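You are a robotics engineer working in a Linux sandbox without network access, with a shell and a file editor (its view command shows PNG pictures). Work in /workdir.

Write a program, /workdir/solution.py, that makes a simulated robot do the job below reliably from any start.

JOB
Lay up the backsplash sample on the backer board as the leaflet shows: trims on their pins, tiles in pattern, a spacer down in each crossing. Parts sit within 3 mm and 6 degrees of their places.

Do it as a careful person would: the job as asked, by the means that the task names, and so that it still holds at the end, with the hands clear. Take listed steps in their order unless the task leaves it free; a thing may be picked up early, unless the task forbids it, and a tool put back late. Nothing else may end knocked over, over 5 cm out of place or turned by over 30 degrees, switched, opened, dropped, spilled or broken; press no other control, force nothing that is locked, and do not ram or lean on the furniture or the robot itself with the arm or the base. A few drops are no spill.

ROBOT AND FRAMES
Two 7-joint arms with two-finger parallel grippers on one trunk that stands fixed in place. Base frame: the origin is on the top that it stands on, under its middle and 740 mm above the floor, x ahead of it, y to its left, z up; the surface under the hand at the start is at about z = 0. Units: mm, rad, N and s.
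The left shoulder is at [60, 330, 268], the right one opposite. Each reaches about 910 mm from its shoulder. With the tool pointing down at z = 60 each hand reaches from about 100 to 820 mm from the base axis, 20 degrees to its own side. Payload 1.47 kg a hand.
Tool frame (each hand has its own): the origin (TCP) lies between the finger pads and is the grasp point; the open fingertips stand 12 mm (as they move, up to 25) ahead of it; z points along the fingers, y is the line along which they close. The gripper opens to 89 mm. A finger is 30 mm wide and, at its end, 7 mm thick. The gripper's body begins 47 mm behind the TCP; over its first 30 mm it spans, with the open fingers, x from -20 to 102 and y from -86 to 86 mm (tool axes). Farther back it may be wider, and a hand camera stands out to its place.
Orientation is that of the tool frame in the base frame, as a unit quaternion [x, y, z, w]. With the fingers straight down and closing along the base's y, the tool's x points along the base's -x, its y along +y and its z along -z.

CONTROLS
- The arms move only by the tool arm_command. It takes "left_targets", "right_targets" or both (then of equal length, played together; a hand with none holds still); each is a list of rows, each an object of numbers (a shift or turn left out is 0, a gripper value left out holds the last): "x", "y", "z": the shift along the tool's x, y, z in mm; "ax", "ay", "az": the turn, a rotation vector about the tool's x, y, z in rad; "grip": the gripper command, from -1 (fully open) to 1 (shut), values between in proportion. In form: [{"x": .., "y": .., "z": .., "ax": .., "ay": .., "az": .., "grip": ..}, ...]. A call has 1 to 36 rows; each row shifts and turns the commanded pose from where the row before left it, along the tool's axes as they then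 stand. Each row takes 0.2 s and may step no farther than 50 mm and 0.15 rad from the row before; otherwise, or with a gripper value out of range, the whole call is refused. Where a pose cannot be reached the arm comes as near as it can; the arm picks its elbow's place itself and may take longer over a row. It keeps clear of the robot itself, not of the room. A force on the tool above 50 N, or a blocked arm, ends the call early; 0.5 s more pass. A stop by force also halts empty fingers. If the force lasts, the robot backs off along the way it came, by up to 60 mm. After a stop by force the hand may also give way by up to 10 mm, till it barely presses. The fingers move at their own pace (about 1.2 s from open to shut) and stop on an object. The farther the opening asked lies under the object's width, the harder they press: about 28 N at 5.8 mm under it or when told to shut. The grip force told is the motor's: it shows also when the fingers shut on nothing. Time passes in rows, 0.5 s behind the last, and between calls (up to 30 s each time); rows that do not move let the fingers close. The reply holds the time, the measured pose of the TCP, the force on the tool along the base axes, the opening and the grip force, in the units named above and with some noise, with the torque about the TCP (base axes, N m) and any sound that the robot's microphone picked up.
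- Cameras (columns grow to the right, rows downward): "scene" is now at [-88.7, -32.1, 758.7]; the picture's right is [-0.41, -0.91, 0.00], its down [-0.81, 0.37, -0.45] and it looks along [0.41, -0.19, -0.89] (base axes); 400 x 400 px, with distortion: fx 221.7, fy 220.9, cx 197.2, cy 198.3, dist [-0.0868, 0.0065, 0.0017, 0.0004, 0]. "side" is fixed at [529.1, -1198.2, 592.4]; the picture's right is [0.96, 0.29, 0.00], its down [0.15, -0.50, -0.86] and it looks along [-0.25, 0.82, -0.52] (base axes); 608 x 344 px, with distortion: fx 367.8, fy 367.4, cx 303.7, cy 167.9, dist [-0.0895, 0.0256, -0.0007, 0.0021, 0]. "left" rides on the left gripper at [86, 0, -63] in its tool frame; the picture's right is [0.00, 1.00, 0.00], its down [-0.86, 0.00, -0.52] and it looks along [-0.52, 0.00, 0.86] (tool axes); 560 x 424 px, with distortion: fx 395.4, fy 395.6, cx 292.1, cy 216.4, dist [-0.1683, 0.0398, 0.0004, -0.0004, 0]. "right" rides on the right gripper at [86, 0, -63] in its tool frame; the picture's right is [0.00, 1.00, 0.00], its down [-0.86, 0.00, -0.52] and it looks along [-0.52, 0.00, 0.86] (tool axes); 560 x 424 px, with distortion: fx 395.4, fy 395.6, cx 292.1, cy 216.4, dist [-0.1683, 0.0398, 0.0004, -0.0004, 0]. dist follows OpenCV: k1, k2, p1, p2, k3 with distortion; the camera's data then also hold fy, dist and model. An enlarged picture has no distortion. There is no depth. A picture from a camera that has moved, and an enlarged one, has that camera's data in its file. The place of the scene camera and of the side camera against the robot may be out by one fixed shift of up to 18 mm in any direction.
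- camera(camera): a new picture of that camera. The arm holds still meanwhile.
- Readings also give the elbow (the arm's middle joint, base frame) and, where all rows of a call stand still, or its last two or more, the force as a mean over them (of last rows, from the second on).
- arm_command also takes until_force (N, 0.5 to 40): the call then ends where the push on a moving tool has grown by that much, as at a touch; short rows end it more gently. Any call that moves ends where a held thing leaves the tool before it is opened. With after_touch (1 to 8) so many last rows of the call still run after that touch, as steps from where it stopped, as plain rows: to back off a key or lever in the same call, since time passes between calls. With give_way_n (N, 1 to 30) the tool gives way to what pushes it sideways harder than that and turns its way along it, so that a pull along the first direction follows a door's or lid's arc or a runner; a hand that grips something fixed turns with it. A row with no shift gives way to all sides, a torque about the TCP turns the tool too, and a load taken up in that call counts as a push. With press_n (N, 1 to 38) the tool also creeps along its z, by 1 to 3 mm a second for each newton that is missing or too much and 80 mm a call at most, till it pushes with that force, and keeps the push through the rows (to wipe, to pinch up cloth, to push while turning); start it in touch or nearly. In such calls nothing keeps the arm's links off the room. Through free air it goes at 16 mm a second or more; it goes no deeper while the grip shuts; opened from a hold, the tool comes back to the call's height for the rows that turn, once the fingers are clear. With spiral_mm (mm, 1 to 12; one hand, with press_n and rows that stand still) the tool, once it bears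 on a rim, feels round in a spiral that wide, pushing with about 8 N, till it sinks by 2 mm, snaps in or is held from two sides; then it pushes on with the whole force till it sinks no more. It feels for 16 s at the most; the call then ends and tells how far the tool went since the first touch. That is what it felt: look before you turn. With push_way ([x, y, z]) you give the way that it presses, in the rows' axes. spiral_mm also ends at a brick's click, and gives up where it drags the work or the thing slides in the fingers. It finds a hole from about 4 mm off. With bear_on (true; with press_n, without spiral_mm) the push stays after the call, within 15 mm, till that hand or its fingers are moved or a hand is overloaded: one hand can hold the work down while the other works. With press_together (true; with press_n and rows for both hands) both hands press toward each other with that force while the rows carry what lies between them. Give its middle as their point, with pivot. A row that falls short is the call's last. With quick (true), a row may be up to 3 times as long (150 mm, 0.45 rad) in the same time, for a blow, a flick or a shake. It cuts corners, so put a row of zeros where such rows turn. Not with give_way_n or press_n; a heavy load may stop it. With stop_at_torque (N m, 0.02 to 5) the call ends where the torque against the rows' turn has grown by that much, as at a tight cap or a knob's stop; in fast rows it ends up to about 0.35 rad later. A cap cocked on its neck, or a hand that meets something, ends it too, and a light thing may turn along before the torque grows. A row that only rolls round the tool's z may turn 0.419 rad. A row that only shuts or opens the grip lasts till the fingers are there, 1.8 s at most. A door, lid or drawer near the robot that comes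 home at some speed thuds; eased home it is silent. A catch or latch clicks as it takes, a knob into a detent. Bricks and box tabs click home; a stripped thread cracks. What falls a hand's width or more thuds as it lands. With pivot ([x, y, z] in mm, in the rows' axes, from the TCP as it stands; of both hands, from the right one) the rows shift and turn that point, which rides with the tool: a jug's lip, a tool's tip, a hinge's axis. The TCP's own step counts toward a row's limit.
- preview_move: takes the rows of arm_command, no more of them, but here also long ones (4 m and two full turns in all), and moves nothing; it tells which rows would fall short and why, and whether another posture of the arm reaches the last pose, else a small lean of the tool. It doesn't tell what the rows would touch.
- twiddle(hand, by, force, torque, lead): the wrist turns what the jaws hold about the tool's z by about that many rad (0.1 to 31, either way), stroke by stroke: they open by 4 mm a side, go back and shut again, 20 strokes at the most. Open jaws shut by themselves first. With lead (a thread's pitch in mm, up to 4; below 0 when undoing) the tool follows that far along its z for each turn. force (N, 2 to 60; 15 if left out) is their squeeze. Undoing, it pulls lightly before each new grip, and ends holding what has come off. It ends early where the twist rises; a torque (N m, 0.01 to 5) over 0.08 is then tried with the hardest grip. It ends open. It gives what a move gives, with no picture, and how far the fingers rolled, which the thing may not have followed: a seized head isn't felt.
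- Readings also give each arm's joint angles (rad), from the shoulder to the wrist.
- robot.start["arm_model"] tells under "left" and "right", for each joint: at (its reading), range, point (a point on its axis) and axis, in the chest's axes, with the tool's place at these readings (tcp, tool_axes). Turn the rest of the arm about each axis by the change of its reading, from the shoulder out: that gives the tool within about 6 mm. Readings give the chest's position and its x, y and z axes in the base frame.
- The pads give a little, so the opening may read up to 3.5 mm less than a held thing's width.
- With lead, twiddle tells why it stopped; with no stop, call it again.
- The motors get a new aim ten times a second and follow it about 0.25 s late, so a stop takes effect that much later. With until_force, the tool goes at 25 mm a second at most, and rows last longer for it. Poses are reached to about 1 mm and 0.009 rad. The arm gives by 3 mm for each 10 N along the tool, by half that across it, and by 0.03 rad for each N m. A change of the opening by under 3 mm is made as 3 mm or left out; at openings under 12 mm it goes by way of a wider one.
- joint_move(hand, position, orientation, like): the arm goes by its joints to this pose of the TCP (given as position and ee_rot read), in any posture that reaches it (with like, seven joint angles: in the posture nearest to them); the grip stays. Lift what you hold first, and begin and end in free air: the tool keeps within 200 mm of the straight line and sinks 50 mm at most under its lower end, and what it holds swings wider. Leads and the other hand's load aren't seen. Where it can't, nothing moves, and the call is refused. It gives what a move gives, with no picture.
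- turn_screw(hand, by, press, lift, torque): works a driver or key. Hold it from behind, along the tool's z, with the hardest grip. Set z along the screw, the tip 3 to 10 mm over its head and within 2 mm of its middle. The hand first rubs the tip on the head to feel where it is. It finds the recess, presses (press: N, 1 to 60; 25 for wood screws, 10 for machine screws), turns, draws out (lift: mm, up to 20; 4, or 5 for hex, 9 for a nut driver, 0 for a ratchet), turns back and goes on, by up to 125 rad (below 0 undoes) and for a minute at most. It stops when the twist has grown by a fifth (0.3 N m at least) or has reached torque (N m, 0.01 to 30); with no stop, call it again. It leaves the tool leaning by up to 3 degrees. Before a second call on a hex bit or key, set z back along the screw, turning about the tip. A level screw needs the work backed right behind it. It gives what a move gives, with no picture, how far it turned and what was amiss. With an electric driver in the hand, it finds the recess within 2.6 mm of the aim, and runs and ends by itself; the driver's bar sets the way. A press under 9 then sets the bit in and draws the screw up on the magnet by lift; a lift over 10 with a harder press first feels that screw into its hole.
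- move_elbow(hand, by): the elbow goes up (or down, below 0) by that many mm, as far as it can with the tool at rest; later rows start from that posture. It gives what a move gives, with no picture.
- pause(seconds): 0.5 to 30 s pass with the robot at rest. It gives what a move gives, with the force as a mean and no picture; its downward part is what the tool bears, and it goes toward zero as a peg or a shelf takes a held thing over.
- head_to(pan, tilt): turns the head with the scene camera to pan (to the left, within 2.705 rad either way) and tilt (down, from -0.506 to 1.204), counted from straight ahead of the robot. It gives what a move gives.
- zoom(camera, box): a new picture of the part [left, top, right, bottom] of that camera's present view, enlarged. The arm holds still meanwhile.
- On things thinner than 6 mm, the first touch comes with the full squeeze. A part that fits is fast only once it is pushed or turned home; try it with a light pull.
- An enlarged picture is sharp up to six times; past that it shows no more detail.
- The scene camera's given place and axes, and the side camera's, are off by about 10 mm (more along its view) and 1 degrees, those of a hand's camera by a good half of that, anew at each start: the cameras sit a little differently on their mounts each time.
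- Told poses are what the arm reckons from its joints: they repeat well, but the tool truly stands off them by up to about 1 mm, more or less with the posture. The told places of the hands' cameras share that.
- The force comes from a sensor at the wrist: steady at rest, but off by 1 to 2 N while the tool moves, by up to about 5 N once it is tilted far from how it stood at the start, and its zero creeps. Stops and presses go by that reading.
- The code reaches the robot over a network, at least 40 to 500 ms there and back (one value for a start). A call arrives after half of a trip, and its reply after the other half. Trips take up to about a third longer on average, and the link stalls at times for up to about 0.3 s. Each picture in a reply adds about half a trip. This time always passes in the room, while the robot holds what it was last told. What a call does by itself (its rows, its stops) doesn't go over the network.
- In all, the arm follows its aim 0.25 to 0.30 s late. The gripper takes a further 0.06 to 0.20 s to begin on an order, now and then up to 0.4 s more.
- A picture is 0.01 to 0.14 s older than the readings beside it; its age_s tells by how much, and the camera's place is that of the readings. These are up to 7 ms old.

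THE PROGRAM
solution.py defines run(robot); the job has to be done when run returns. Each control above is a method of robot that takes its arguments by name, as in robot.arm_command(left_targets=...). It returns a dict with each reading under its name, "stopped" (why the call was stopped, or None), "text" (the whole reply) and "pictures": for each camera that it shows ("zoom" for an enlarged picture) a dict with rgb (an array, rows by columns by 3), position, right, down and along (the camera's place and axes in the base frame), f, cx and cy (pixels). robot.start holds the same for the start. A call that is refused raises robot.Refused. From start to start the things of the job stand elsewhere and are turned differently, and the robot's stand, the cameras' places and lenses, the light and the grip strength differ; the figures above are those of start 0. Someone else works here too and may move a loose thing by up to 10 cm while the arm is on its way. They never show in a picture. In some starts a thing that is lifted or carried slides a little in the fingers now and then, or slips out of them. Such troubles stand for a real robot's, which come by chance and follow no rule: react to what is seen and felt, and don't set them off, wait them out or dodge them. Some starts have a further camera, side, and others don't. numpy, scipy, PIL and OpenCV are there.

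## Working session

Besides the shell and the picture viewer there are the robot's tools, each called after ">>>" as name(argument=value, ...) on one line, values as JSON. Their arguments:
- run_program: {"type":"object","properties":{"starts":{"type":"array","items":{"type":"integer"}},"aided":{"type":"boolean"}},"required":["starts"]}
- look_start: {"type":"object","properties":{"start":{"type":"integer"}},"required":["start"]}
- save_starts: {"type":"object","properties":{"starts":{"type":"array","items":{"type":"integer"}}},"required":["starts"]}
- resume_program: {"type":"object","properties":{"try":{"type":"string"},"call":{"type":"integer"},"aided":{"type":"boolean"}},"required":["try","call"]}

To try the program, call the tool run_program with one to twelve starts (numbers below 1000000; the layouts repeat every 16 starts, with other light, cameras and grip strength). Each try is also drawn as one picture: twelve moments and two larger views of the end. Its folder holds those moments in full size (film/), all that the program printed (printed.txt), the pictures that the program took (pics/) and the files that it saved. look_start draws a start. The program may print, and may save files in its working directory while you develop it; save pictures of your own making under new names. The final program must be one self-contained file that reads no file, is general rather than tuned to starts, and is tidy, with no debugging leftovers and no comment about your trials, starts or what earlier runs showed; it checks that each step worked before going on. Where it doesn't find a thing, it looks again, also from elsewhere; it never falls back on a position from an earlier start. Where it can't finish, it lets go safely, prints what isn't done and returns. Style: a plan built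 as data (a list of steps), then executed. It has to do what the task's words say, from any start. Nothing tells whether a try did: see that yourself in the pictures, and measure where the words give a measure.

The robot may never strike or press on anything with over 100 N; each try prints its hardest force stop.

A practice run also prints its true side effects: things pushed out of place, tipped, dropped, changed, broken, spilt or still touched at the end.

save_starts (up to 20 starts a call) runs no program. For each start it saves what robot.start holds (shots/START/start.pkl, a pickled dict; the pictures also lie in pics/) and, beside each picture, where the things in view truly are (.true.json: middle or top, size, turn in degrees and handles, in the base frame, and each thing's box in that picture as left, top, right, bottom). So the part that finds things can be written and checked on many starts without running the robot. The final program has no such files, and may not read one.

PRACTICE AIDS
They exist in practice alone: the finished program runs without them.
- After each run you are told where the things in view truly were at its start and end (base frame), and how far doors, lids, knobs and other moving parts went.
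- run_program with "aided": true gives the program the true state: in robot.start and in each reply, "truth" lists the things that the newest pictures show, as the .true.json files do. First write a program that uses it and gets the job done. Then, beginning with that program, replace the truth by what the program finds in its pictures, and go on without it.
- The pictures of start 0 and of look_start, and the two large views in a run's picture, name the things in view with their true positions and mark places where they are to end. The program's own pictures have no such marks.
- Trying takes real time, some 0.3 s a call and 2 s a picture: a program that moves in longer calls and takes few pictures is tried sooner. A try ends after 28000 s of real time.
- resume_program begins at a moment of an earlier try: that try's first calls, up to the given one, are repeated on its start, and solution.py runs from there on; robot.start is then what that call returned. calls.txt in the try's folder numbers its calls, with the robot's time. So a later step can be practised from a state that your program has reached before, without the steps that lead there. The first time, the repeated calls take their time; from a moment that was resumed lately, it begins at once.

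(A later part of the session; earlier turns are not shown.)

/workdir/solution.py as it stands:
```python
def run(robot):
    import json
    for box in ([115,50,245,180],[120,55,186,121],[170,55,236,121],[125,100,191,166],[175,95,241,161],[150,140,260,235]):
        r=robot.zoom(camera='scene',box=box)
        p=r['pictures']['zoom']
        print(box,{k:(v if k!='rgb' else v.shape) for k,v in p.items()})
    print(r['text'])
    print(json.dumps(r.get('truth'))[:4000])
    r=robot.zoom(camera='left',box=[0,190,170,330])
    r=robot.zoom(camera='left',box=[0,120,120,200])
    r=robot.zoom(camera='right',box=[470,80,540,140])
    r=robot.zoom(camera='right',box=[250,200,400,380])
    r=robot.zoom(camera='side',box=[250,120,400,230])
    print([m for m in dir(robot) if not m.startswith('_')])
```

View /tmp/a.png

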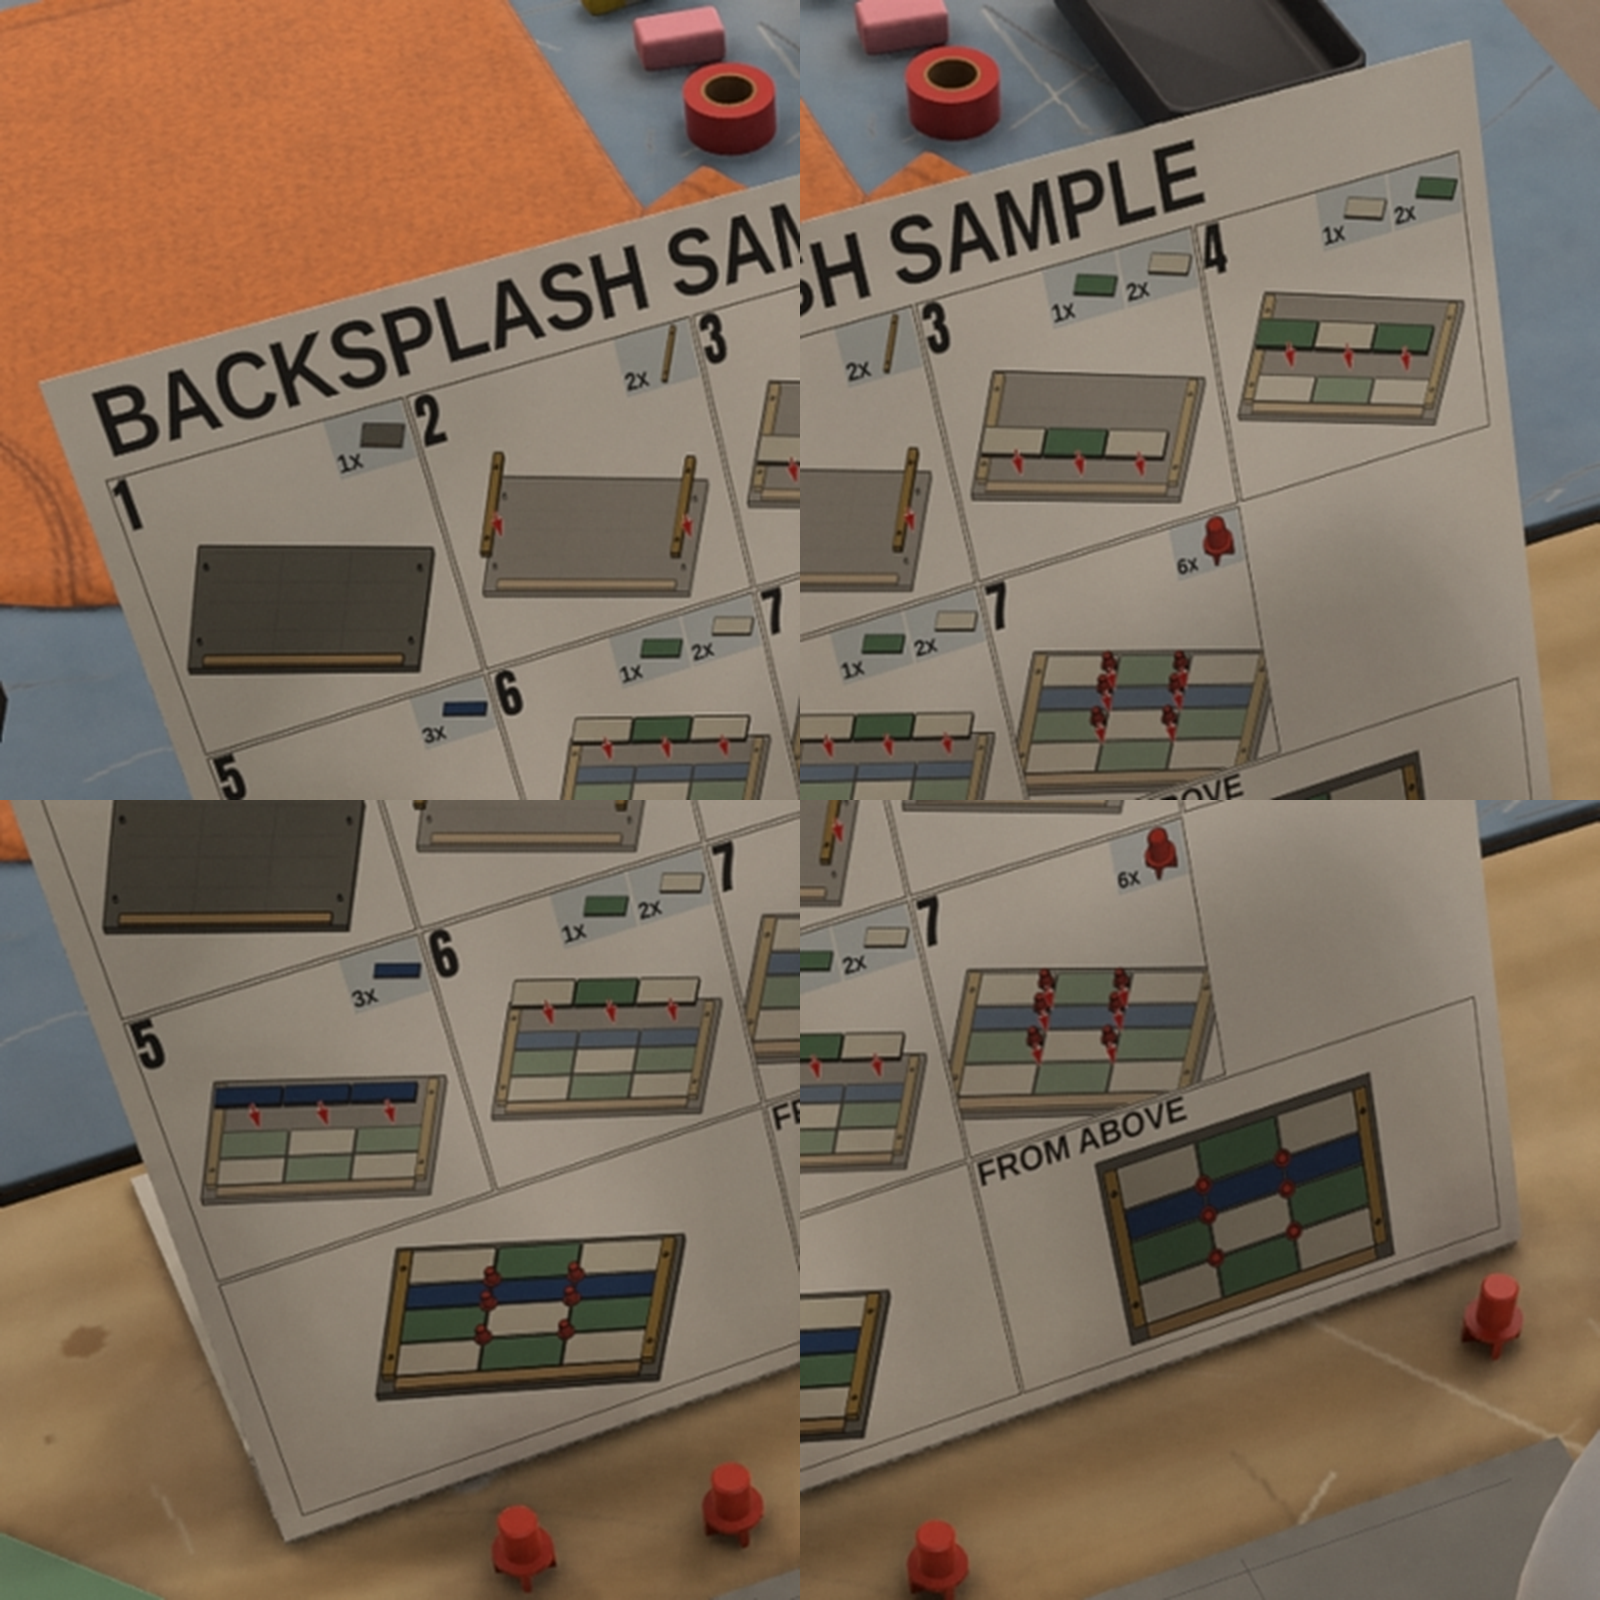

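```bash
cd /workdir && python3 -c "
from PIL import Image
import glob
fs=sorted(glob.glob('runs/002_start0/pics/*zoom*.png'))
W=Image.new('RGB',(1680,840))
for i,f in enumerate(fs[5:11]):
    W.paste(Image.open(f),((i%3)*560,(i//3)*420))
W.save('/tmp/a.png')
"
```

```text
(no output)
```

View /tmp/a.png

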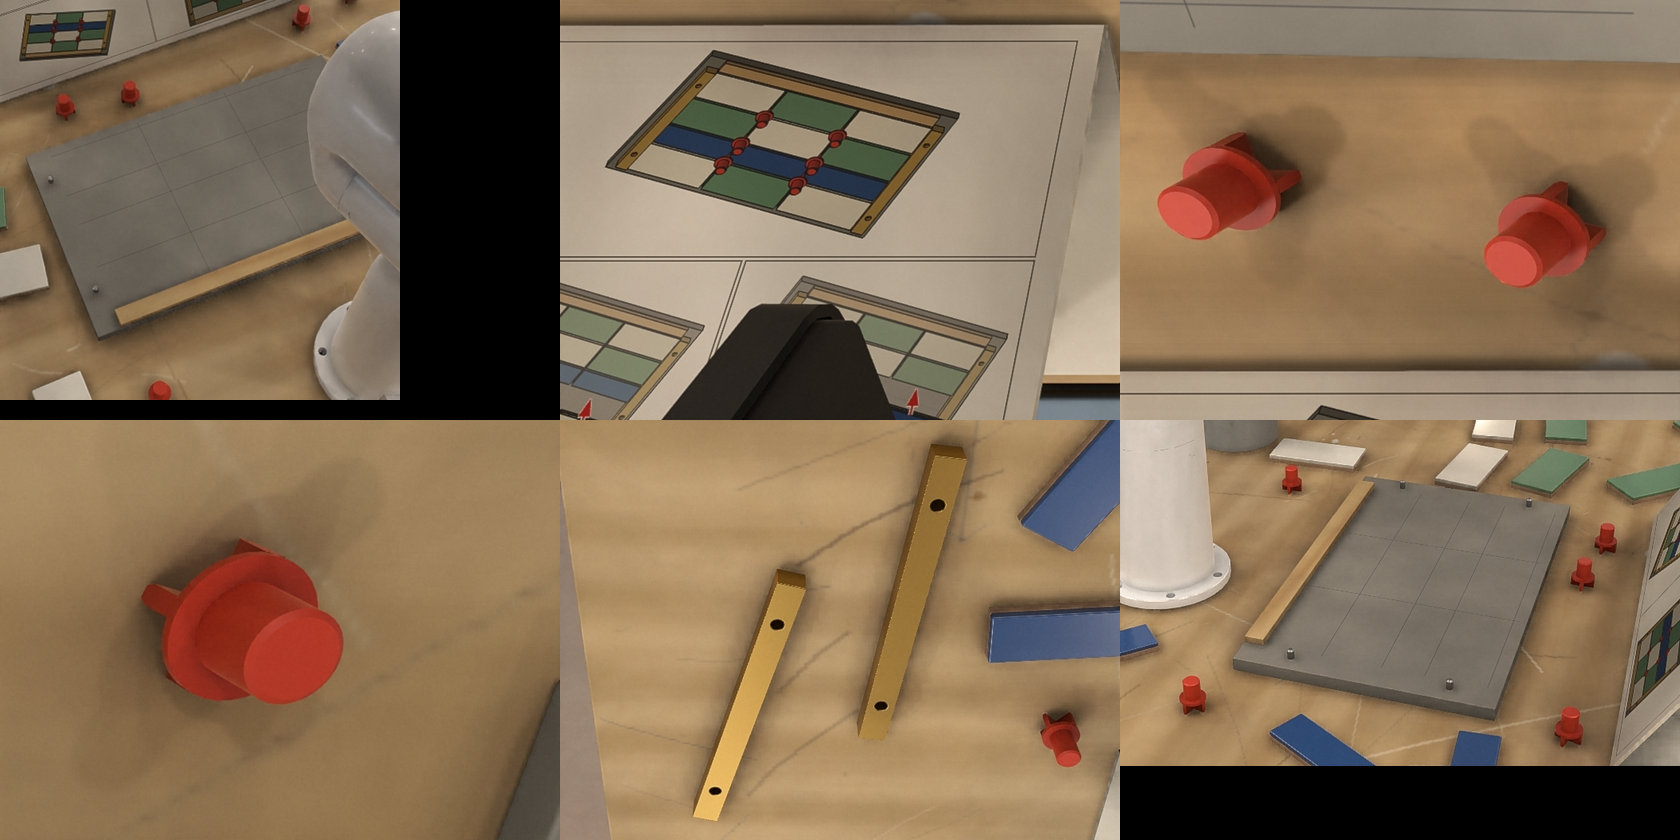

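View /workdir/runs/002_start0/film.png

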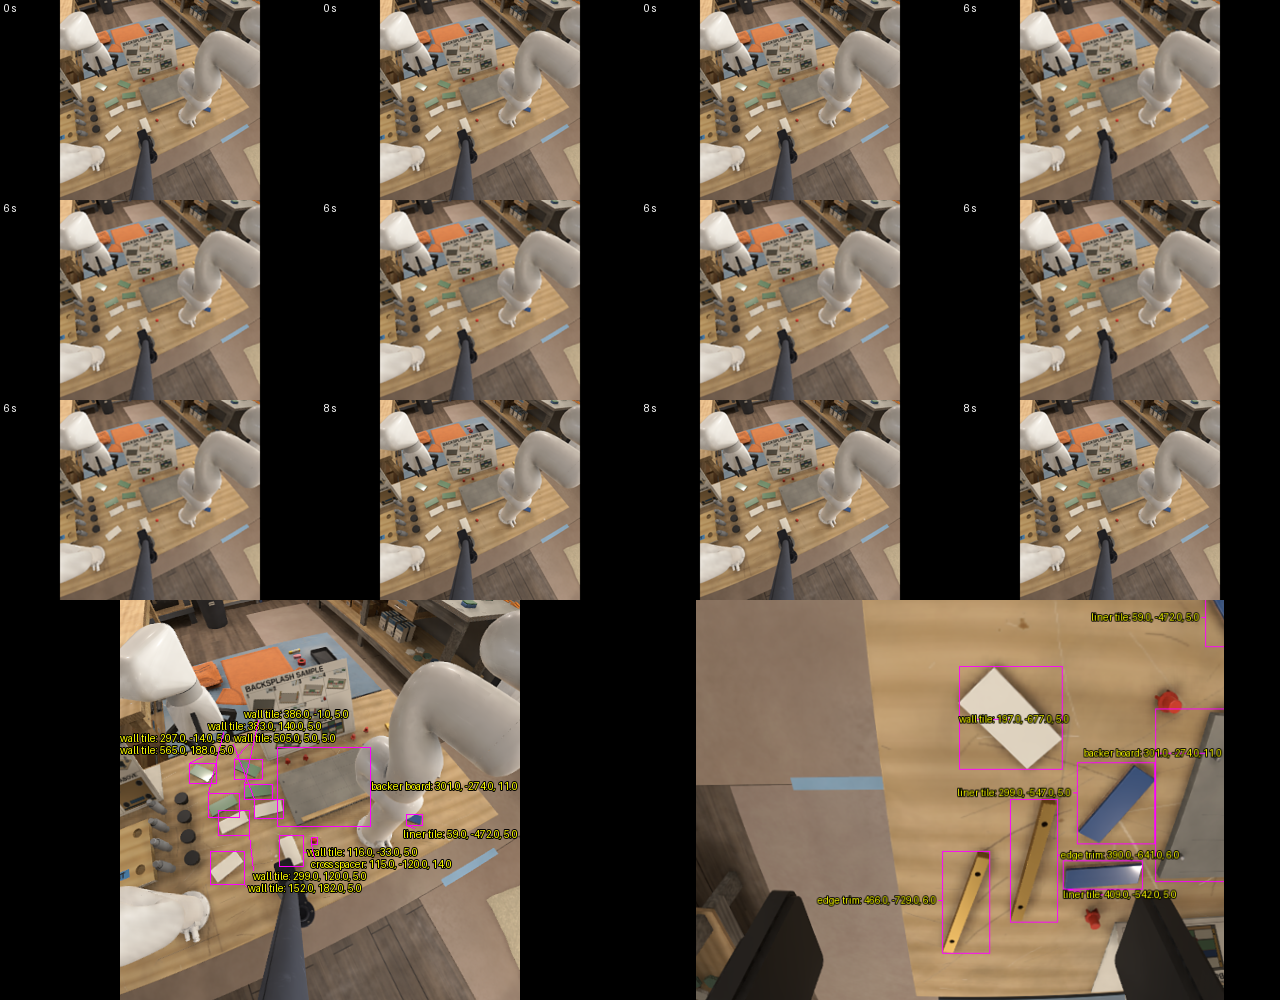

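```bash
mkdir -p /workdir/dev && cd /workdir && cat > dev/base.py <<'EOF'
import numpy as np, time, pickle, json
from scipy.spatial.transform import Rotation as Rot
def down(az):
    c,s=np.cos(az),np.sin(az)
    return np.array([[c,s,0],[s,-c,0],[0,0,-1.]])
class A:
    def __init__(s,robot,hand):
        s.r=robot; s.h=hand; s.last=robot.start; s.log=[]
    def pose(s):
        return np.array(s.last[s.h+'_position'],float), Rot.from_quat(s.last[s.h+'_ee_rot']).as_matrix()
    def rows(s,p,R,step=40,astep=0.12,grip=None,frm=None):
        p0,R0=frm or s.pose()
        rv=Rot.from_matrix(R0.T@R).as_rotvec()
        n=int(max(1,np.ceil(np.linalg.norm(p-p0)/step),np.ceil(np.linalg.norm(rv)/astep)))
        out=[];Rc=R0
        for i in range(n):
            d=Rc.T@((p-p0)/n); a=rv/n
            row=dict(x=float(d[0]),y=float(d[1]),z=float(d[2]),ax=float(a[0]),ay=float(a[1]),az=float(a[2]))
            if grip is not None: row['grip']=grip
            out.append(row); Rc=Rc@Rot.from_rotvec(a).as_matrix()
        return out
    def cmd(s,rows,**kw):
        t=time.time()
        s.last=s.r.arm_command(**{s.h+'_targets':rows},**kw)
        s.dt=time.time()-t
        return s.last
    def go(s,p,R,step=40,grip=None,quiet=False,**kw):
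        p=np.array(p,float)
        s.cmd(s.rows(p,R,step,grip=grip),**kw)
        p1,R1=s.pose()
        if not quiet: print('go',s.h,p.round(1),'err',(p1-p).round(2),np.degrees(Rot.from_matrix(R1@R.T).as_rotvec()).round(2),s.last['stopped'],'t',s.last['t'],'real %.2f'%s.dt,list(s.last['pictures']),s.last[s.h+'_joint angles'],s.last[s.h+'_width'],s.last[s.h+'_ft_force'])
    def pic(s,tag,box=None):
        t=time.time()
        r=s.r.camera(camera=s.h) if box is None else s.r.zoom(camera=s.h,box=box)
        p=r['pictures'][s.h if box is None else 'zoom']
        s.log.append(dict(tag=tag,pic=p,read={k:v for k,v in s.last.items() if k not in('pictures',)},reply={k:v for k,v in r.items() if k!='pictures'}))
        return p
    def save(s,name):
        pickle.dump(s.log,open(name,'wb'))
EOF
cat dev/base.py > solution.py; cat >> solution.py <<'EOF'
def run(robot):
    import os
    print(os.getcwd())
    a=A(robot,'right')
    D=np.radians
    a.go([200,-650,300],down(D(100)))
    print(a.last['text'])
    print([k for k in a.last])
    a.cmd([{}]); print(a.pose()[0])
    a.cmd([{}]); print(a.pose()[0])
    for az,p in ((90,[300,-370,260]),(45,[260,-340,230]),(0,[240,-274,230]),(-45,[260,-220,230]),(-90,[300,-200,260]),(-90,[300,-100,130]),(-90,[300,-380,100]),(0,[300,-400,100]),(0,[290,-140,100]),(90,[300,-160,100]),(90,[300,-430,130])):
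        a.go(p,down(D(az)))
        a.go(p,down(D(az)))
        a.pic('b%d'%az)
    print(a.log[-1]['reply'])
    r=robot.preview_move(right_targets=a.rows(np.array([78,-436,25.]),down(D(0)),step=1000,astep=3))
    print(r)
    r=robot.preview_move(right_targets=a.rows(np.array([900,-227,25.]),down(D(0)),step=100,astep=3))
    print(r)
    a.save('log.pkl')
EOF
```

```text
(no output)
```

>>> run_program(starts=[0])

```text
start 0: the program ran to its end; ended at 44 s after 38 calls; force stops 0; side effects: none; picture: runs/003_start0/film.png
truly, at the start (base frame, mm): backer board middle [301.0, -274.0, 11.0], turned -91.0 degrees; edge trim middle [466.0, -729.0, 6.0], turned 75.0 degrees; edge trim middle [390.0, -641.0, 6.0], turned -98.0 degrees; wall tile middle [197.0, -677.0, 5.0], turned 45.0 degrees; wall tile middle [565.0, 188.0, 5.0], turned 39.0 degrees; wall tile middle [299.0, 120.0, 5.0], turned -84.0 degrees; wall tile middle [505.0, 5.0, 5.0], turned -139.0 degrees; wall tile middle [297.0, -14.0, 5.0], turned -99.0 degrees; wall tile middle [383.0, 140.0, 5.0], turned -82.0 degrees; liner tile middle [409.0, -542.0, 5.0], turned -86.0 degrees; liner tile middle [59.0, -472.0, 5.0], turned 44.0 degrees; liner tile middle [299.0, -547.0, 5.0], turned 150.0 degrees; wall tile middle [152.0, 182.0, 5.0], turned 108.0 degrees; wall tile middle [386.0, -1.0, 5.0], turned -106.0 degrees; wall tile middle [116.0, -33.0, 5.0], turned 180.0 degrees; cross spacer middle [115.0, -120.0, 14.0], turned 1.0 degrees
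truly, at the end (base frame, mm): backer board middle [301.0, -274.0, 11.0], turned -91.0 degrees; edge trim middle [466.0, -729.0, 6.0], turned 75.0 degrees; edge trim middle [390.0, -641.0, 6.0], turned -98.0 degrees; wall tile middle [197.0, -677.0, 5.0], turned 45.0 degrees; wall tile middle [565.0, 188.0, 5.0], turned 39.0 degrees; wall tile middle [299.0, 120.0, 5.0], turned -84.0 degrees; wall tile middle [505.0, 5.0, 5.0], turned -139.0 degrees; wall tile middle [297.0, -14.0, 5.0], turned -99.0 degrees; wall tile middle [383.0, 140.0, 5.0], turned -82.0 degrees; liner tile middle [409.0, -542.0, 5.0], turned -86.0 degrees; liner tile middle [59.0, -472.0, 5.0], turned 44.0 degrees; liner tile middle [299.0, -547.0, 5.0], turned 150.0 degrees; wall tile middle [152.0, 182.0, 5.0], turned 108.0 degrees; wall tile middle [386.0, -1.0, 5.0], turned -106.0 degrees; wall tile middle [116.0, -33.0, 5.0], turned 180.0 degrees; cross spacer middle [115.0, -120.0, 14.0], turned 1.0 degrees
5, 2.667, 3.072] 88.9 [-0.1, -0.2, 0.0]
go right [ 300. -380.  100.] err [-12.8  18.2 162.7] [ 1.2000e-01 -2.4700e+00  1.6446e+02] None t 28.9 real 0.89 [] [-2.484, -2.021, 0.389, 2.405, 0.796, 2.681, 3.058] 88.9 [0.0, -0.2, -0.1]
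go right [ 300. -400.  100.] err [-13.5  37.6 162.6] [ 1.35 -1.23 73.89] None t 30.8 real 0.93 [] [-2.487, -2.021, 0.387, 2.405, 0.794, 2.681, 3.063] 88.9 [0.1, 0.0, -0.1]
go right [ 300. -400.  100.] err [-13.6  37.5 162.6] [ 1.6  -1.72 73.48] None t 32.0 real 0.96 [] [-2.491, -2.018, 0.391, 2.405, 0.794, 2.684, 3.067] 88.9 [-0.1, -0.1, 0.0]
go right [ 290. -140.  100.] err [  -3.5 -222.5  162.6] [ 1.6  -1.72 73.48] None t 34.0 real 1.02 [] [-2.491, -2.018, 0.391, 2.405, 0.794, 2.684, 3.067] 88.9 [-0.1, -0.1, 0.0]
go right [ 290. -140.  100.] err [  -3.9 -221.1  162.5] [ 2.09 -1.47 73.  ] None t 35.3 real 0.86 [] [-2.489, -2.018, 0.393, 2.4, 0.785, 2.688, 3.07] 88.9 [-0.1, 0.0, -0.1]
go right [ 300. -160.  100.] err [ -14.  -201.2  162.5] [  2.36   0.41 -16.99] None t 37.2 real 1.00 [] [-2.489, -2.018, 0.393, 2.402, 0.785, 2.688, 3.07] 88.9 [-0.1, -0.2, 0.0]
go right [ 300. -160.  100.] err [ -14.5 -199.2  162.6] [  2.44   0.33 -16.51] None t 38.4 real 0.97 [] [-2.482, -2.018, 0.393, 2.403, 0.782, 2.686, 3.065] 88.9 [0.2, -0.2, 0.0]
go right [ 300. -430.  130.] err [-14.6  68.2 131.1] [  2.44   0.49 -16.19] None t 40.4 real 1.00 [] [-2.484, -2.019, 0.4, 2.405, 0.787, 2.683, 3.058] 88.9 [0.0, -0.2, -0.1]
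go right [ 300. -430.  130.] err [-14.2  66.5 129. ] [  2.44   0.49 -16.19] None t 41.6 real 0.83 [] [-2.485, -2.025, 0.403, 2.41, 0.796, 2.683, 3.058] 88.9 [0.1, -0.1, -0.1]
{'stopped': None, 'text': 'taken', 'taken': ''}
{'stopped': None, 'text': 'right hand would fall short: row 1 (row 1: joint 2, 7 at its end (1 is at the shoulder); short by 321.0 mm and 1.292 rad; no clear posture reaches the last pose from here)', 'right hand would fall short': 'row 1 (row 1: joint 2, 7 at its end (1 is at the shoulder); short by 321.0 mm and 1.292 rad; no clear posture reaches the last pose from here)', 'pictures': {}}
{'stopped': None, 'text': 'right hand would fall short: row 1, 2, 3, 4, 5, 6, 7 (row 1: joint 2, 7 at its end (1 is at the shoulder); short by 95.0 mm and 0.175 rad; no clear posture reaches the last pose from here)', 'right hand would fall short': 'row 1, 2, 3, 4, 5, 6, 7 (row 1: joint 2, 7 at its end (1 is at the shoulder); short by 95.0 mm and 0.175 rad; no clear posture reaches the last pose from here)', 'pictures': {}}
```

```bash
cd /workdir && cat runs/003_start0/printed.txt | head -60; ls runs/003_start0 runs/003_start0/pics
```

```text
/workdir/runs/003_start0
go right [ 200. -650.  300.] err [ 0.4  0.2 -0.5] [ 0.   0.  -0.1] None t 3.2 real 2.10 [] [-1.967, -0.576, 0.632, 2.248, 0.333, 1.388, 3.06] 88.9 [-0.1, 0.0, -0.1]
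t: 3.2
left_position: [388.5, 48.7, 313.6]
left_ee_rot: [0.0, 1.0, -0.002, 0.001]
left_ft_force: [0.0, 0.0, 0.1]
left_wrist_torque: [0.0, 0.01, 0.0]
left_width: 88.9
left_grasp_force: 0.1
left_joint angles: [0.606, -0.164, 0.093, 1.972, 0.017, 1.33, -2.449]
left_elbow: [60.1, 323.9, 565.8]
right_position: [200.4, -649.8, 299.5]
right_ee_rot: [0.643, 0.765, 0.0, 0.0]
right_ft_force: [-0.1, 0.0, -0.1]
right_wrist_torque: [-0.01, -0.01, 0.01]
right_width: 88.9
right_grasp_force: 0.1
right_joint angles: [-1.967, -0.576, 0.632, 2.248, 0.333, 1.388, 3.06]
right_elbow: [136.9, -228.0, 537.0]
right joints allow a turn about the tool's z of: [0.698, -6.283]
chest position: [-0.1, 0.1, 267.9]
chest axes: [[1.0, 0.0, 0.0], [0.0, 1.0, 0.0], [0.0, 0.0, 1.0]]
head pan, tilt: [-0.422, 1.1]
['stopped', 'text', 't', 'left_position', 'left_ee_rot', 'left_ft_force', 'left_wrist_torque', 'left_width', 'left_grasp_force', 'left_joint angles', 'left_elbow', 'right_position', 'right_ee_rot', 'right_ft_force', 'right_wrist_torque', 'right_width', 'right_grasp_force', 'right_joint angles', 'right_elbow', "right joints allow a turn about the tool's z of", 'chest position', 'chest axes', 'head pan, tilt', 'pictures']
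[ 200.  -649.6  300.2]
[ 200.  -649.6  300.2]
go right [ 300. -370.  260.] err [ 0.9 -1.2  0.5] [-0.41  0.24  0.  ] None t 8.3 real 1.97 [] [-2.238, -1.934, 0.539, 2.428, 0.906, 2.482, 3.06] 88.9 [0.1, 0.1, -0.1]
go right [ 300. -370.  260.] err [0.4 0.1 0.3] [ 0.57 -0.08  0.  ] None t 9.5 real 0.85 [] [-2.238, -1.925, 0.543, 2.429, 0.906, 2.487, 3.056] 88.9 [0.1, 0.1, 0.0]
go right [ 260. -340.  230.] err [ 32.7 -24.1  25.2] [ 0.53 -0.66 36.72] None t 11.7 real 1.11 [] [-2.375, -2.019, 0.45, 2.436, 0.867, 2.611, 3.063] 88.9 [0.1, -0.1, -0.2]
go right [ 260. -340.  230.] err [ 31.4 -24.9  26.3] [ 0.64 -0.62 36.24] None t 12.9 real 0.96 [] [-2.377, -2.014, 0.449, 2.436, 0.86, 2.609, 3.065] 88.9 [0.2, 0.1, -0.2]
go right [ 240. -274.  230.] err [ 50.  -90.1  27.3] [ 0.37 -0.87 80.5 ] None t 14.9 real 0.98 [] [-2.395, -2.018, 0.436, 2.433, 0.85, 2.62, 3.058] 88.9 [0.0, 0.0, 0.1]
go right [ 240. -274.  230.] err [ 49.2 -89.6  27.1] [ 0.37 -0.87 79.77] None t 16.2 real 0.79 [] [-2.396, -2.019, 0.435, 2.435, 0.845, 2.621, 3.065] 88.9 [0.0, -0.2, -0.1]
go right [ 260. -220.  230.] err [  28.9 -142.9   28.7] [  0.51  -0.97 123.8 ] None t 18.1 real 0.99 [] [-2.414, -2.019, 0.428, 2.423, 0.833, 2.634, 3.061] 88.9 [0.1, -0.1, 0.1]
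go right [ 260. -220.  230.] err [  28.  -142.6   29.8] [  0.51  -0.97 123.23] None t 19.3 real 1.05 [] [-2.414, -2.016, 0.424, 2.423, 0.826, 2.634, 3.067] 88.9 [0.0, -0.1, -0.1]
go right [ 300. -200.  260.] err [ -11.9 -161.6    0.4] [ 1.2000e-01 -2.0200e+00  1.6733e+02] None t 21.3 real 1.01 [] [-2.438, -2.018, 0.412, 2.416, 0.819, 2.653, 3.061] 88.9 [-0.1, -0.1, -0.2]
go right [ 300. -200.  260.] err [ -11.7 -161.4    1.6] [  0.    -2.13 166.59] None t 22.6 real 0.92 [] [-2.442, -2.014, 0.41, 2.412, 0.815, 2.655, 3.07] 88.9 [-0.2, -0.2, -0.2]
go right [ 300. -100.  130.] err [ -12.6 -261.1  131.5] [  0.    -2.13 166.09] None t 24.5 real 1.02 [] [-2.442, -2.016, 0.407, 2.414, 0.812, 2.655, 3.074] 88.9 [-0.1, -0.1, -0.1]
go right [ 300. -100.  130.] err [ -12.4 -260.2  131.7] [-1.2000e-01 -2.0100e+00  1.6561e+02] None t 25.7 real 0.99 [] [-2.457, -2.023, 0.396, 2.41, 0.806, 2.669, 3.068] 88.9 [0.0, -0.3, -0.1]
go right [ 300. -380.  100.] err [-12.8  18.8 162.6] [-1.2000e-01 -2.0000e+00  1.6513e+02] None t 27.7 real 1.01 [] [-2.461, -2.018, 0.396, 2.409, 0.805, 2.667, 3.072] 88.9 [-0.1, -0.2, 0.0]
go right [ 300. -380.  100.] err [-12.8  18.2 162.7] [ 1.2000e-01 -2.4700e+00  1.6446e+02] None t 28.9 real 0.89 [] [-2.484, -2.021, 0.389, 2.405, 0.796, 2.681, 3.058] 88.9 [0.0, -0.2, -0.1]
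go right [ 300. -400.  100.] err [-13.5  37.6 162.6] [ 1.35 -1.23 73.89] None t 30.8 real 0.93 [] [-2.487, -2.021, 0.387, 2.405, 0.794, 2.681, 3.063] 88.9 [0.1, 0.0, -0.1]
go right [ 300. -400.  100.] err [-13.6  37.5 162.6] [ 1.6  -1.72 73.48] None t 32.0 real 0.96 [] [-2.491, -2.018, 0.391, 2.405, 0.794, 2.684, 3.067] 88.9 [-0.1, -0.1, 0.0]
go right [ 290. -140.  100.] err [  -3.5 -222.5  162.6] [ 1.6  -1.72 73.48] None t 34.0 real 1.02 [] [-2.491, -2.018, 0.391, 2.405, 0.794, 2.684, 3.067] 88.9 [-0.1, -0.1, 0.0]
go right [ 290. -140.  100.] err [  -3.9 -221.1  162.5] [ 2.09 -1.47 73.  ] None t 35.3 real 0.86 [] [-2.489, -2.018, 0.393, 2.4, 0.785, 2.688, 3.07] 88.9 [-0.1, 0.0, -0.1]
go right [ 300. -160.  100.] err [ -14.  -201.2  162.5] [  2.36   0.41 -16.99] None t 37.2 real 1.00 [] [-2.489, -2.018, 0.393, 2.402, 0.785, 2.688, 3.07] 88.9 [-0.1, -0.2, 0.0]
go right [ 300. -160.  100.] err [ -14.5 -199.2  162.6] [  2.44   0.33 -16.51] None t 38.4 real 0.97 [] [-2.482, -2.018, 0.393, 2.403, 0.782, 2.686, 3.065] 88.9 [0.2, -0.2, 0.0]
go right [ 300. -430.  130.] err [-14.6  68.2 131.1] [  2.44   0.49 -16.19] None t 40.4 real 1.00 [] [-2.484, -2.019, 0.4, 2.405, 0.787, 2.683, 3.058] 88.9 [0.0, -0.2, -0.1]
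go right [ 300. -430.  130.] err [-14.2  66.5 129. ] [  2.44   0.49 -16.19] None t 41.6 real 0.83 [] [-2.485, -2.025, 0.403, 2.41, 0.796, 2.683, 3.058] 88.9 [0.1, -0.1, -0.1]
{'stopped': None, 'text': 'taken', 'taken': ''}
{'stopped': None, 'text': 'right hand would fall short: row 1 (row 1: joint 2, 7 at its end (1 is at the shoulder); short by 321.0 mm and 1.292 rad; no clear posture reaches the last pose from here)', 'right hand would fall short': 'row 1 (row 1: joint 2, 7 at its end (1 is at the shoulder); short by 321.0 mm and 1.292 rad; no clear posture reaches the last pose from here)', 'pictures': {}}
{'stopped': None, 'text': 'right hand would fall short: row 1, 2, 3, 4, 5, 6, 7 (row 1: joint 2, 7 at its end (1 is at the shoulder); short by 95.0 mm and 0.175 rad; no clear posture reaches the last pose from here)', 'right hand would fall short': 'row 1, 2, 3, 4, 5, 6, 7 (row 1: joint 2, 7 at its end (1 is at the shoulder); short by 95.0 mm and 0.175 rad; no clear posture reaches the last pose from here)', 'pictures': {}}
runs/003_start0:
calls.txt
film
film.png
log.pkl
pics
printed.txt
solution.py

runs/003_start0/pics:
000_left.json
000_left.png
000_right.json
000_right.png
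000_scene.json
000_scene.png
000_side.json
000_side.png
007_right.json
007_right.png
011_right.json
011_right.png
014_right.json
014_right.png
018_right.json
018_right.png
021_right.json
021_right.png
025_right.json
025_right.png
028_right.json
028_right.png
032_right.json
032_right.png
035_right.json
035_right.png
039_right.json
039_right.png
042_right.json
042_right.png
```

View /workdir/runs/003_start0/film.png

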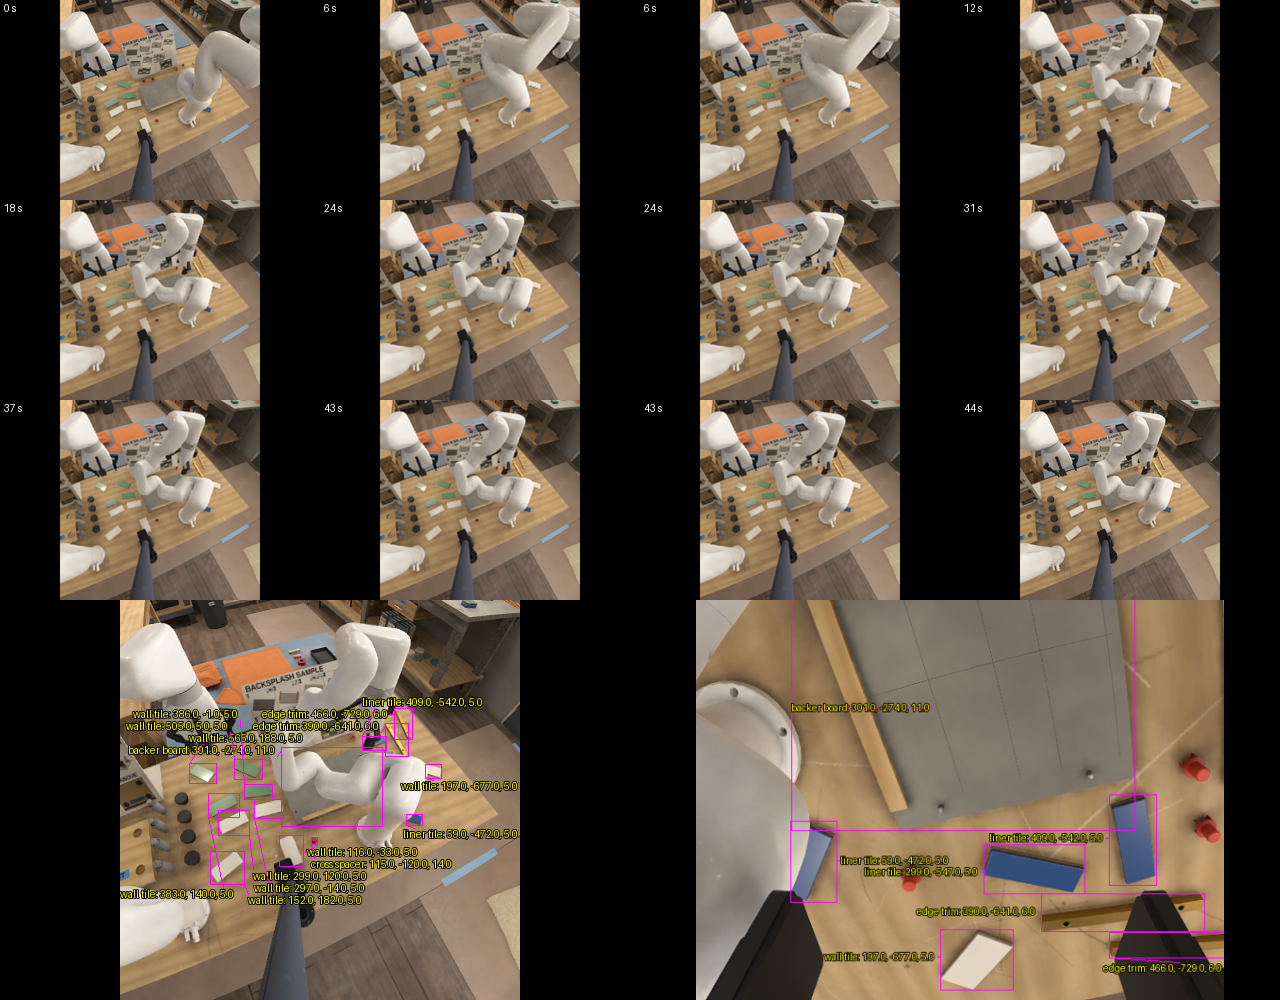

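```bash
cd /workdir && cat > dev/cam.py <<'EOF'
import numpy as np, cv2
def project(p,P):
    P=np.asarray(P,float)
    d=P-np.asarray(p['position'])
    x=d@p['right']; y=d@p['down']; z=d@p['along']
    x=x/z;y=y/z
    if 'dist' in p:
        k1,k2,p1,p2,k3=p['dist']; r2=np.minimum(x*x+y*y,2.5)
        g=1+k1*r2+k2*r2*r2+k3*r2**3
        x,y=x*g+2*p1*x*y+p2*(r2+2*x*x), y*g+p1*(r2+2*y*y)+2*p2*x*y
    u=p['f']*x+p['cx']; v=p.get('fy',p['f'])*y+p['cy']
    u=np.where(z>1,u,-1e4)
    return np.stack([u,v],-1)
def ray(p,uv):
    uv=np.asarray(uv,float).reshape(-1,1,2)
    K=np.array([[p['f'],0,p['cx']],[0,p.get('fy',p['f']),p['cy']],[0,0,1]])
    n=cv2.undistortPointsIter(uv,K,np.asarray(p.get('dist',np.zeros(5))),None,None,(3,30,1e-9)).reshape(-1,2)
    d=n[:,:1]*p['right']+n[:,1:]*p['down']+p['along']
    return d/np.linalg.norm(d,axis=1,keepdims=True)
def hit(p,uv,z):
    d=ray(p,uv); c=np.asarray(p['position'])
    return c+d*((z-c[2])/d[:,2:])
def rect(p,c,yaw,ur,vr,res,z):
    u=np.arange(ur[0],ur[1],res); v=np.arange(vr[1],vr[0],-res)
    U,V=np.meshgrid(u,v)
    P=np.stack([c[0]+U*np.cos(yaw)-V*np.sin(yaw),c[1]+U*np.sin(yaw)+V*np.cos(yaw),np.full_like(U,z,dtype=float)],-1)
    m=project(p,P).astype(np.float32)
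    return cv2.remap(p['rgb'],m[...,0],m[...,1],cv2.INTER_CUBIC)
EOF
cat > /tmp/t.py <<'EOF'
import sys; sys.path.insert(0,'/workdir/dev')
from cam import *
import pickle,json
from PIL import Image
W=Image.new('RGB',(1800,1440))
for s in range(16):
    d=pickle.load(open(f'/workdir/shots/{s}/start.pkl','rb'))
    b=json.load(open(f'/workdir/shots/{s}/pics/000_scene.true.json'))['things'][0]
    im=rect(d['pictures']['scene'],b['centre'],np.radians(b['yaw']),(-900,675),(-500,760),3.5,0).copy()
    for u in range(-800,700,200): cv2.line(im,(int((u+900)/3.5),0),(int((u+900)/3.5),360),(0,255,255) if u else (255,0,0),1)
    for v in range(-400,700,200): cv2.line(im,(0,int((760-v)/3.5)),(450,int((760-v)/3.5)),(0,255,255) if v else (255,0,0),1)
    W.paste(Image.fromarray(im),((s%4)*450,(s//4)*360))
W.save('/tmp/a.png')
EOF
python3 /tmp/t.py
```

```text
(no output)
```

View /tmp/a.png

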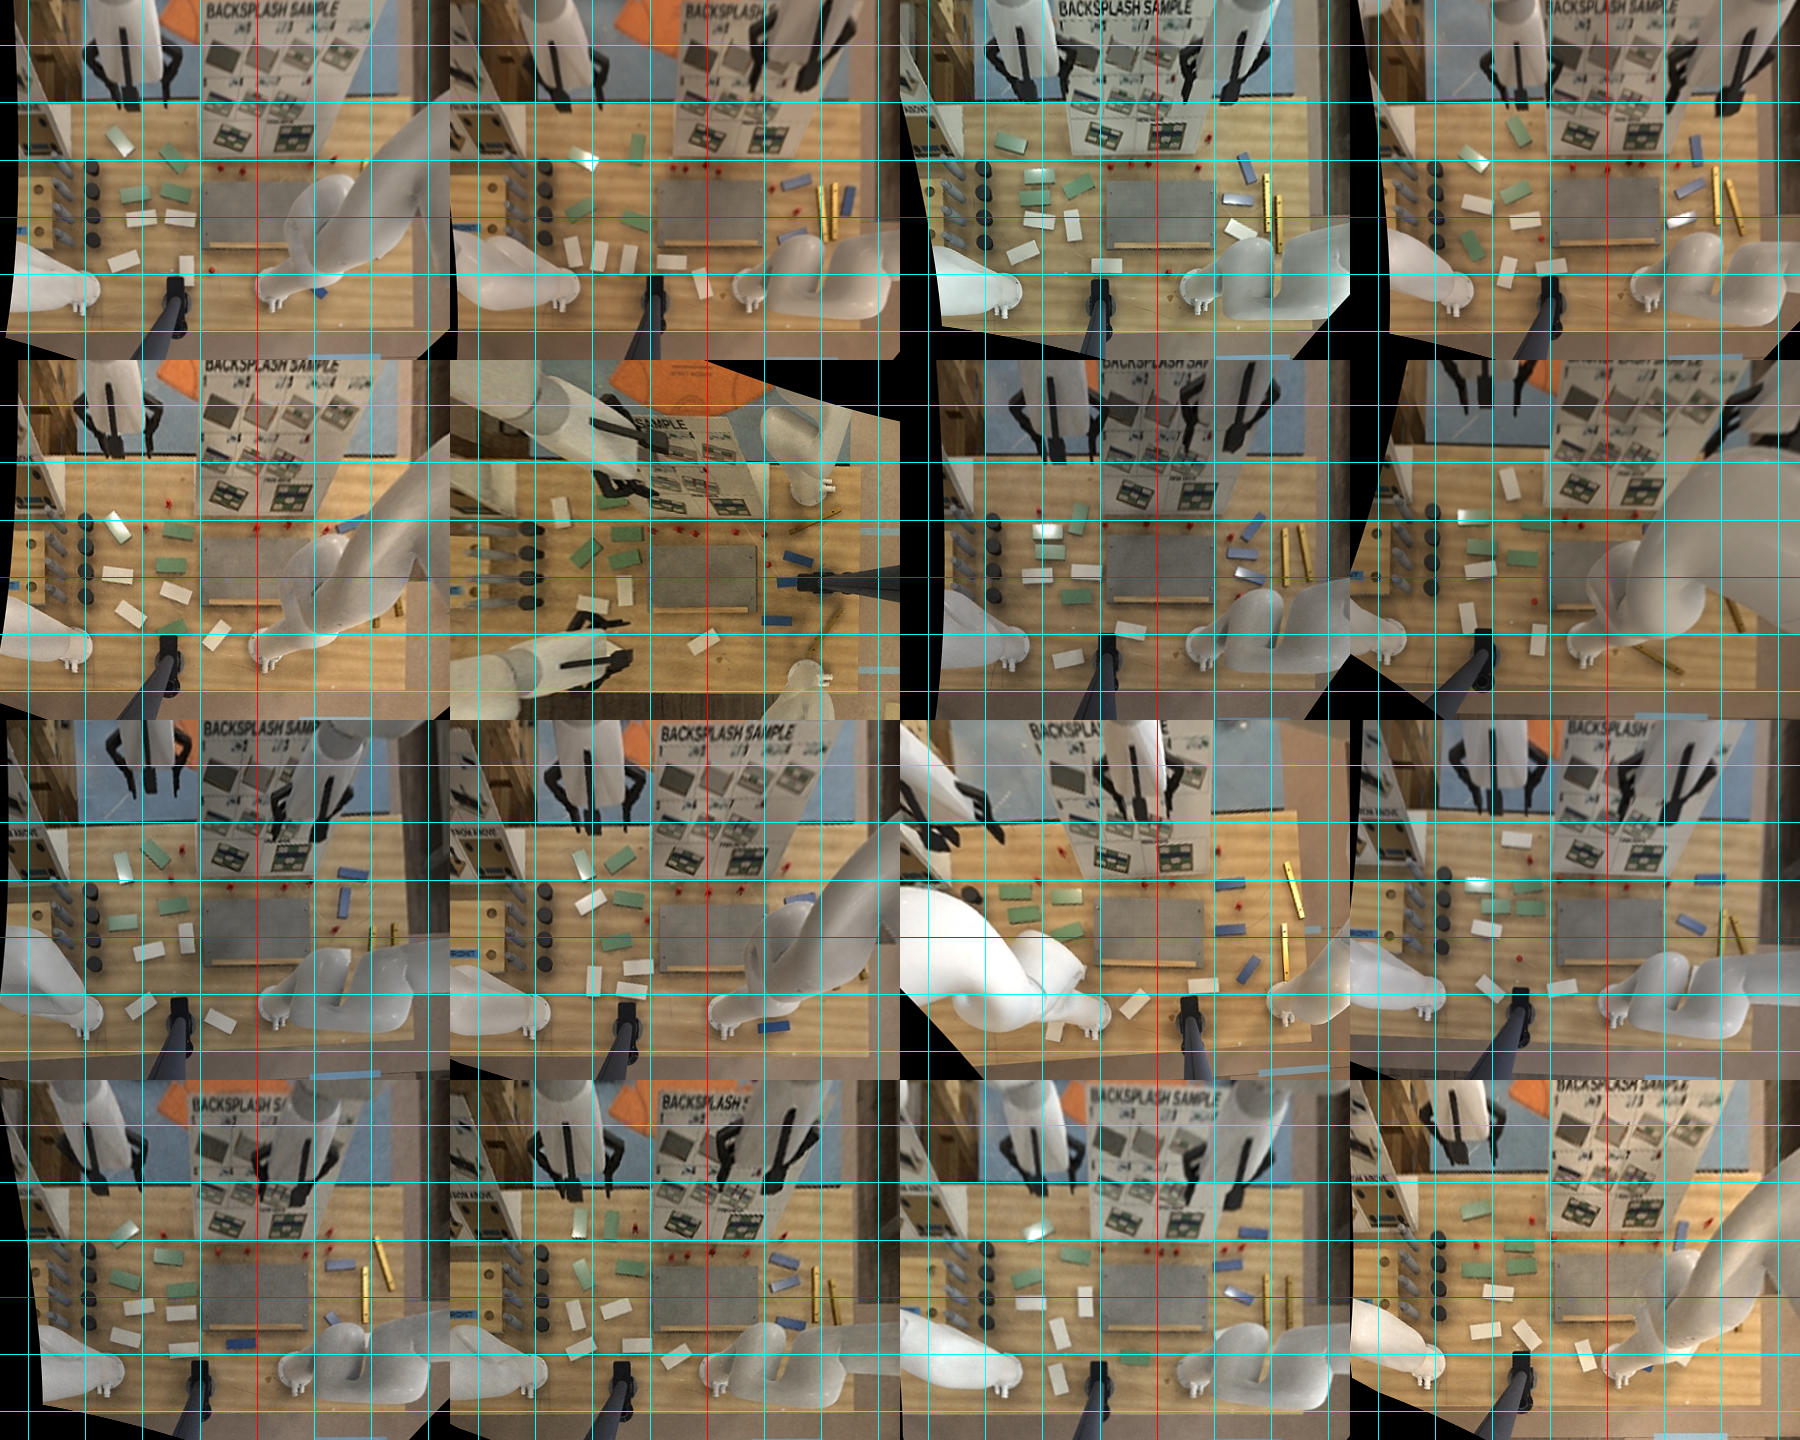

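```bash
cd /workdir && cat > /tmp/t.py <<'EOF'
import sys; sys.path.insert(0,'/workdir/dev')
from cam import *
import json
from scipy.optimize import least_squares
def L(n):
    d=json.load(open(f'/workdir/runs/002_start0/pics/{n}.json')); return {k:(np.array(v) if isinstance(v,list) else v) for k,v in d.items()}
TL=ray(L('002_zoom'),[[41/2,381/2]])[0]
TR=ray(L('003_zoom'),[[(1470-800)/2,41/2]])[0]
BL=hit(L('004_zoom'),[[287/2,(1540-800)/2]],0)[0]
BR=hit(L('005_zoom'),[[(1519-800)/2,(1241-800)/2]],0)[0]
back=hit(L('004_zoom'),[[132/2,(1183-800)/2]],0)[0]
c=L('002_zoom')['position']
print(BL,BR,back,np.linalg.norm(BL-BR))
f=lambda t:(c+TR*t[1])-(c+TL*t[0])-(BR-BL)
r=least_squares(f,[800,800]);print(c+TL*r.x[0],c+TR*r.x[1],r.fun)
EOF
python3 /tmp/t.py
python3 -c "
from PIL import Image
W=Image.new('RGB',(1824,1032))
for i,s in enumerate([0,1,2,5,7,10,8,13,15]):
    W.paste(Image.open(f'/workdir/shots/{s}/pics/000_side.png'),((i%3)*608,(i//3)*344))
W.save('/tmp/a.png')
"
```

```text
[512.95127762 -72.2430907    0.        ] [ 511.19857494 -495.02280203    0.        ] [ 7.03151719e+02 -7.13923101e+01 -1.13686838e-13] 422.78334436733064
[662.39543716 -72.28288641 264.96043547] [ 660.76694541 -495.06299169  265.14942194] [ 0.12421093 -0.00039396  0.18898646]
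```

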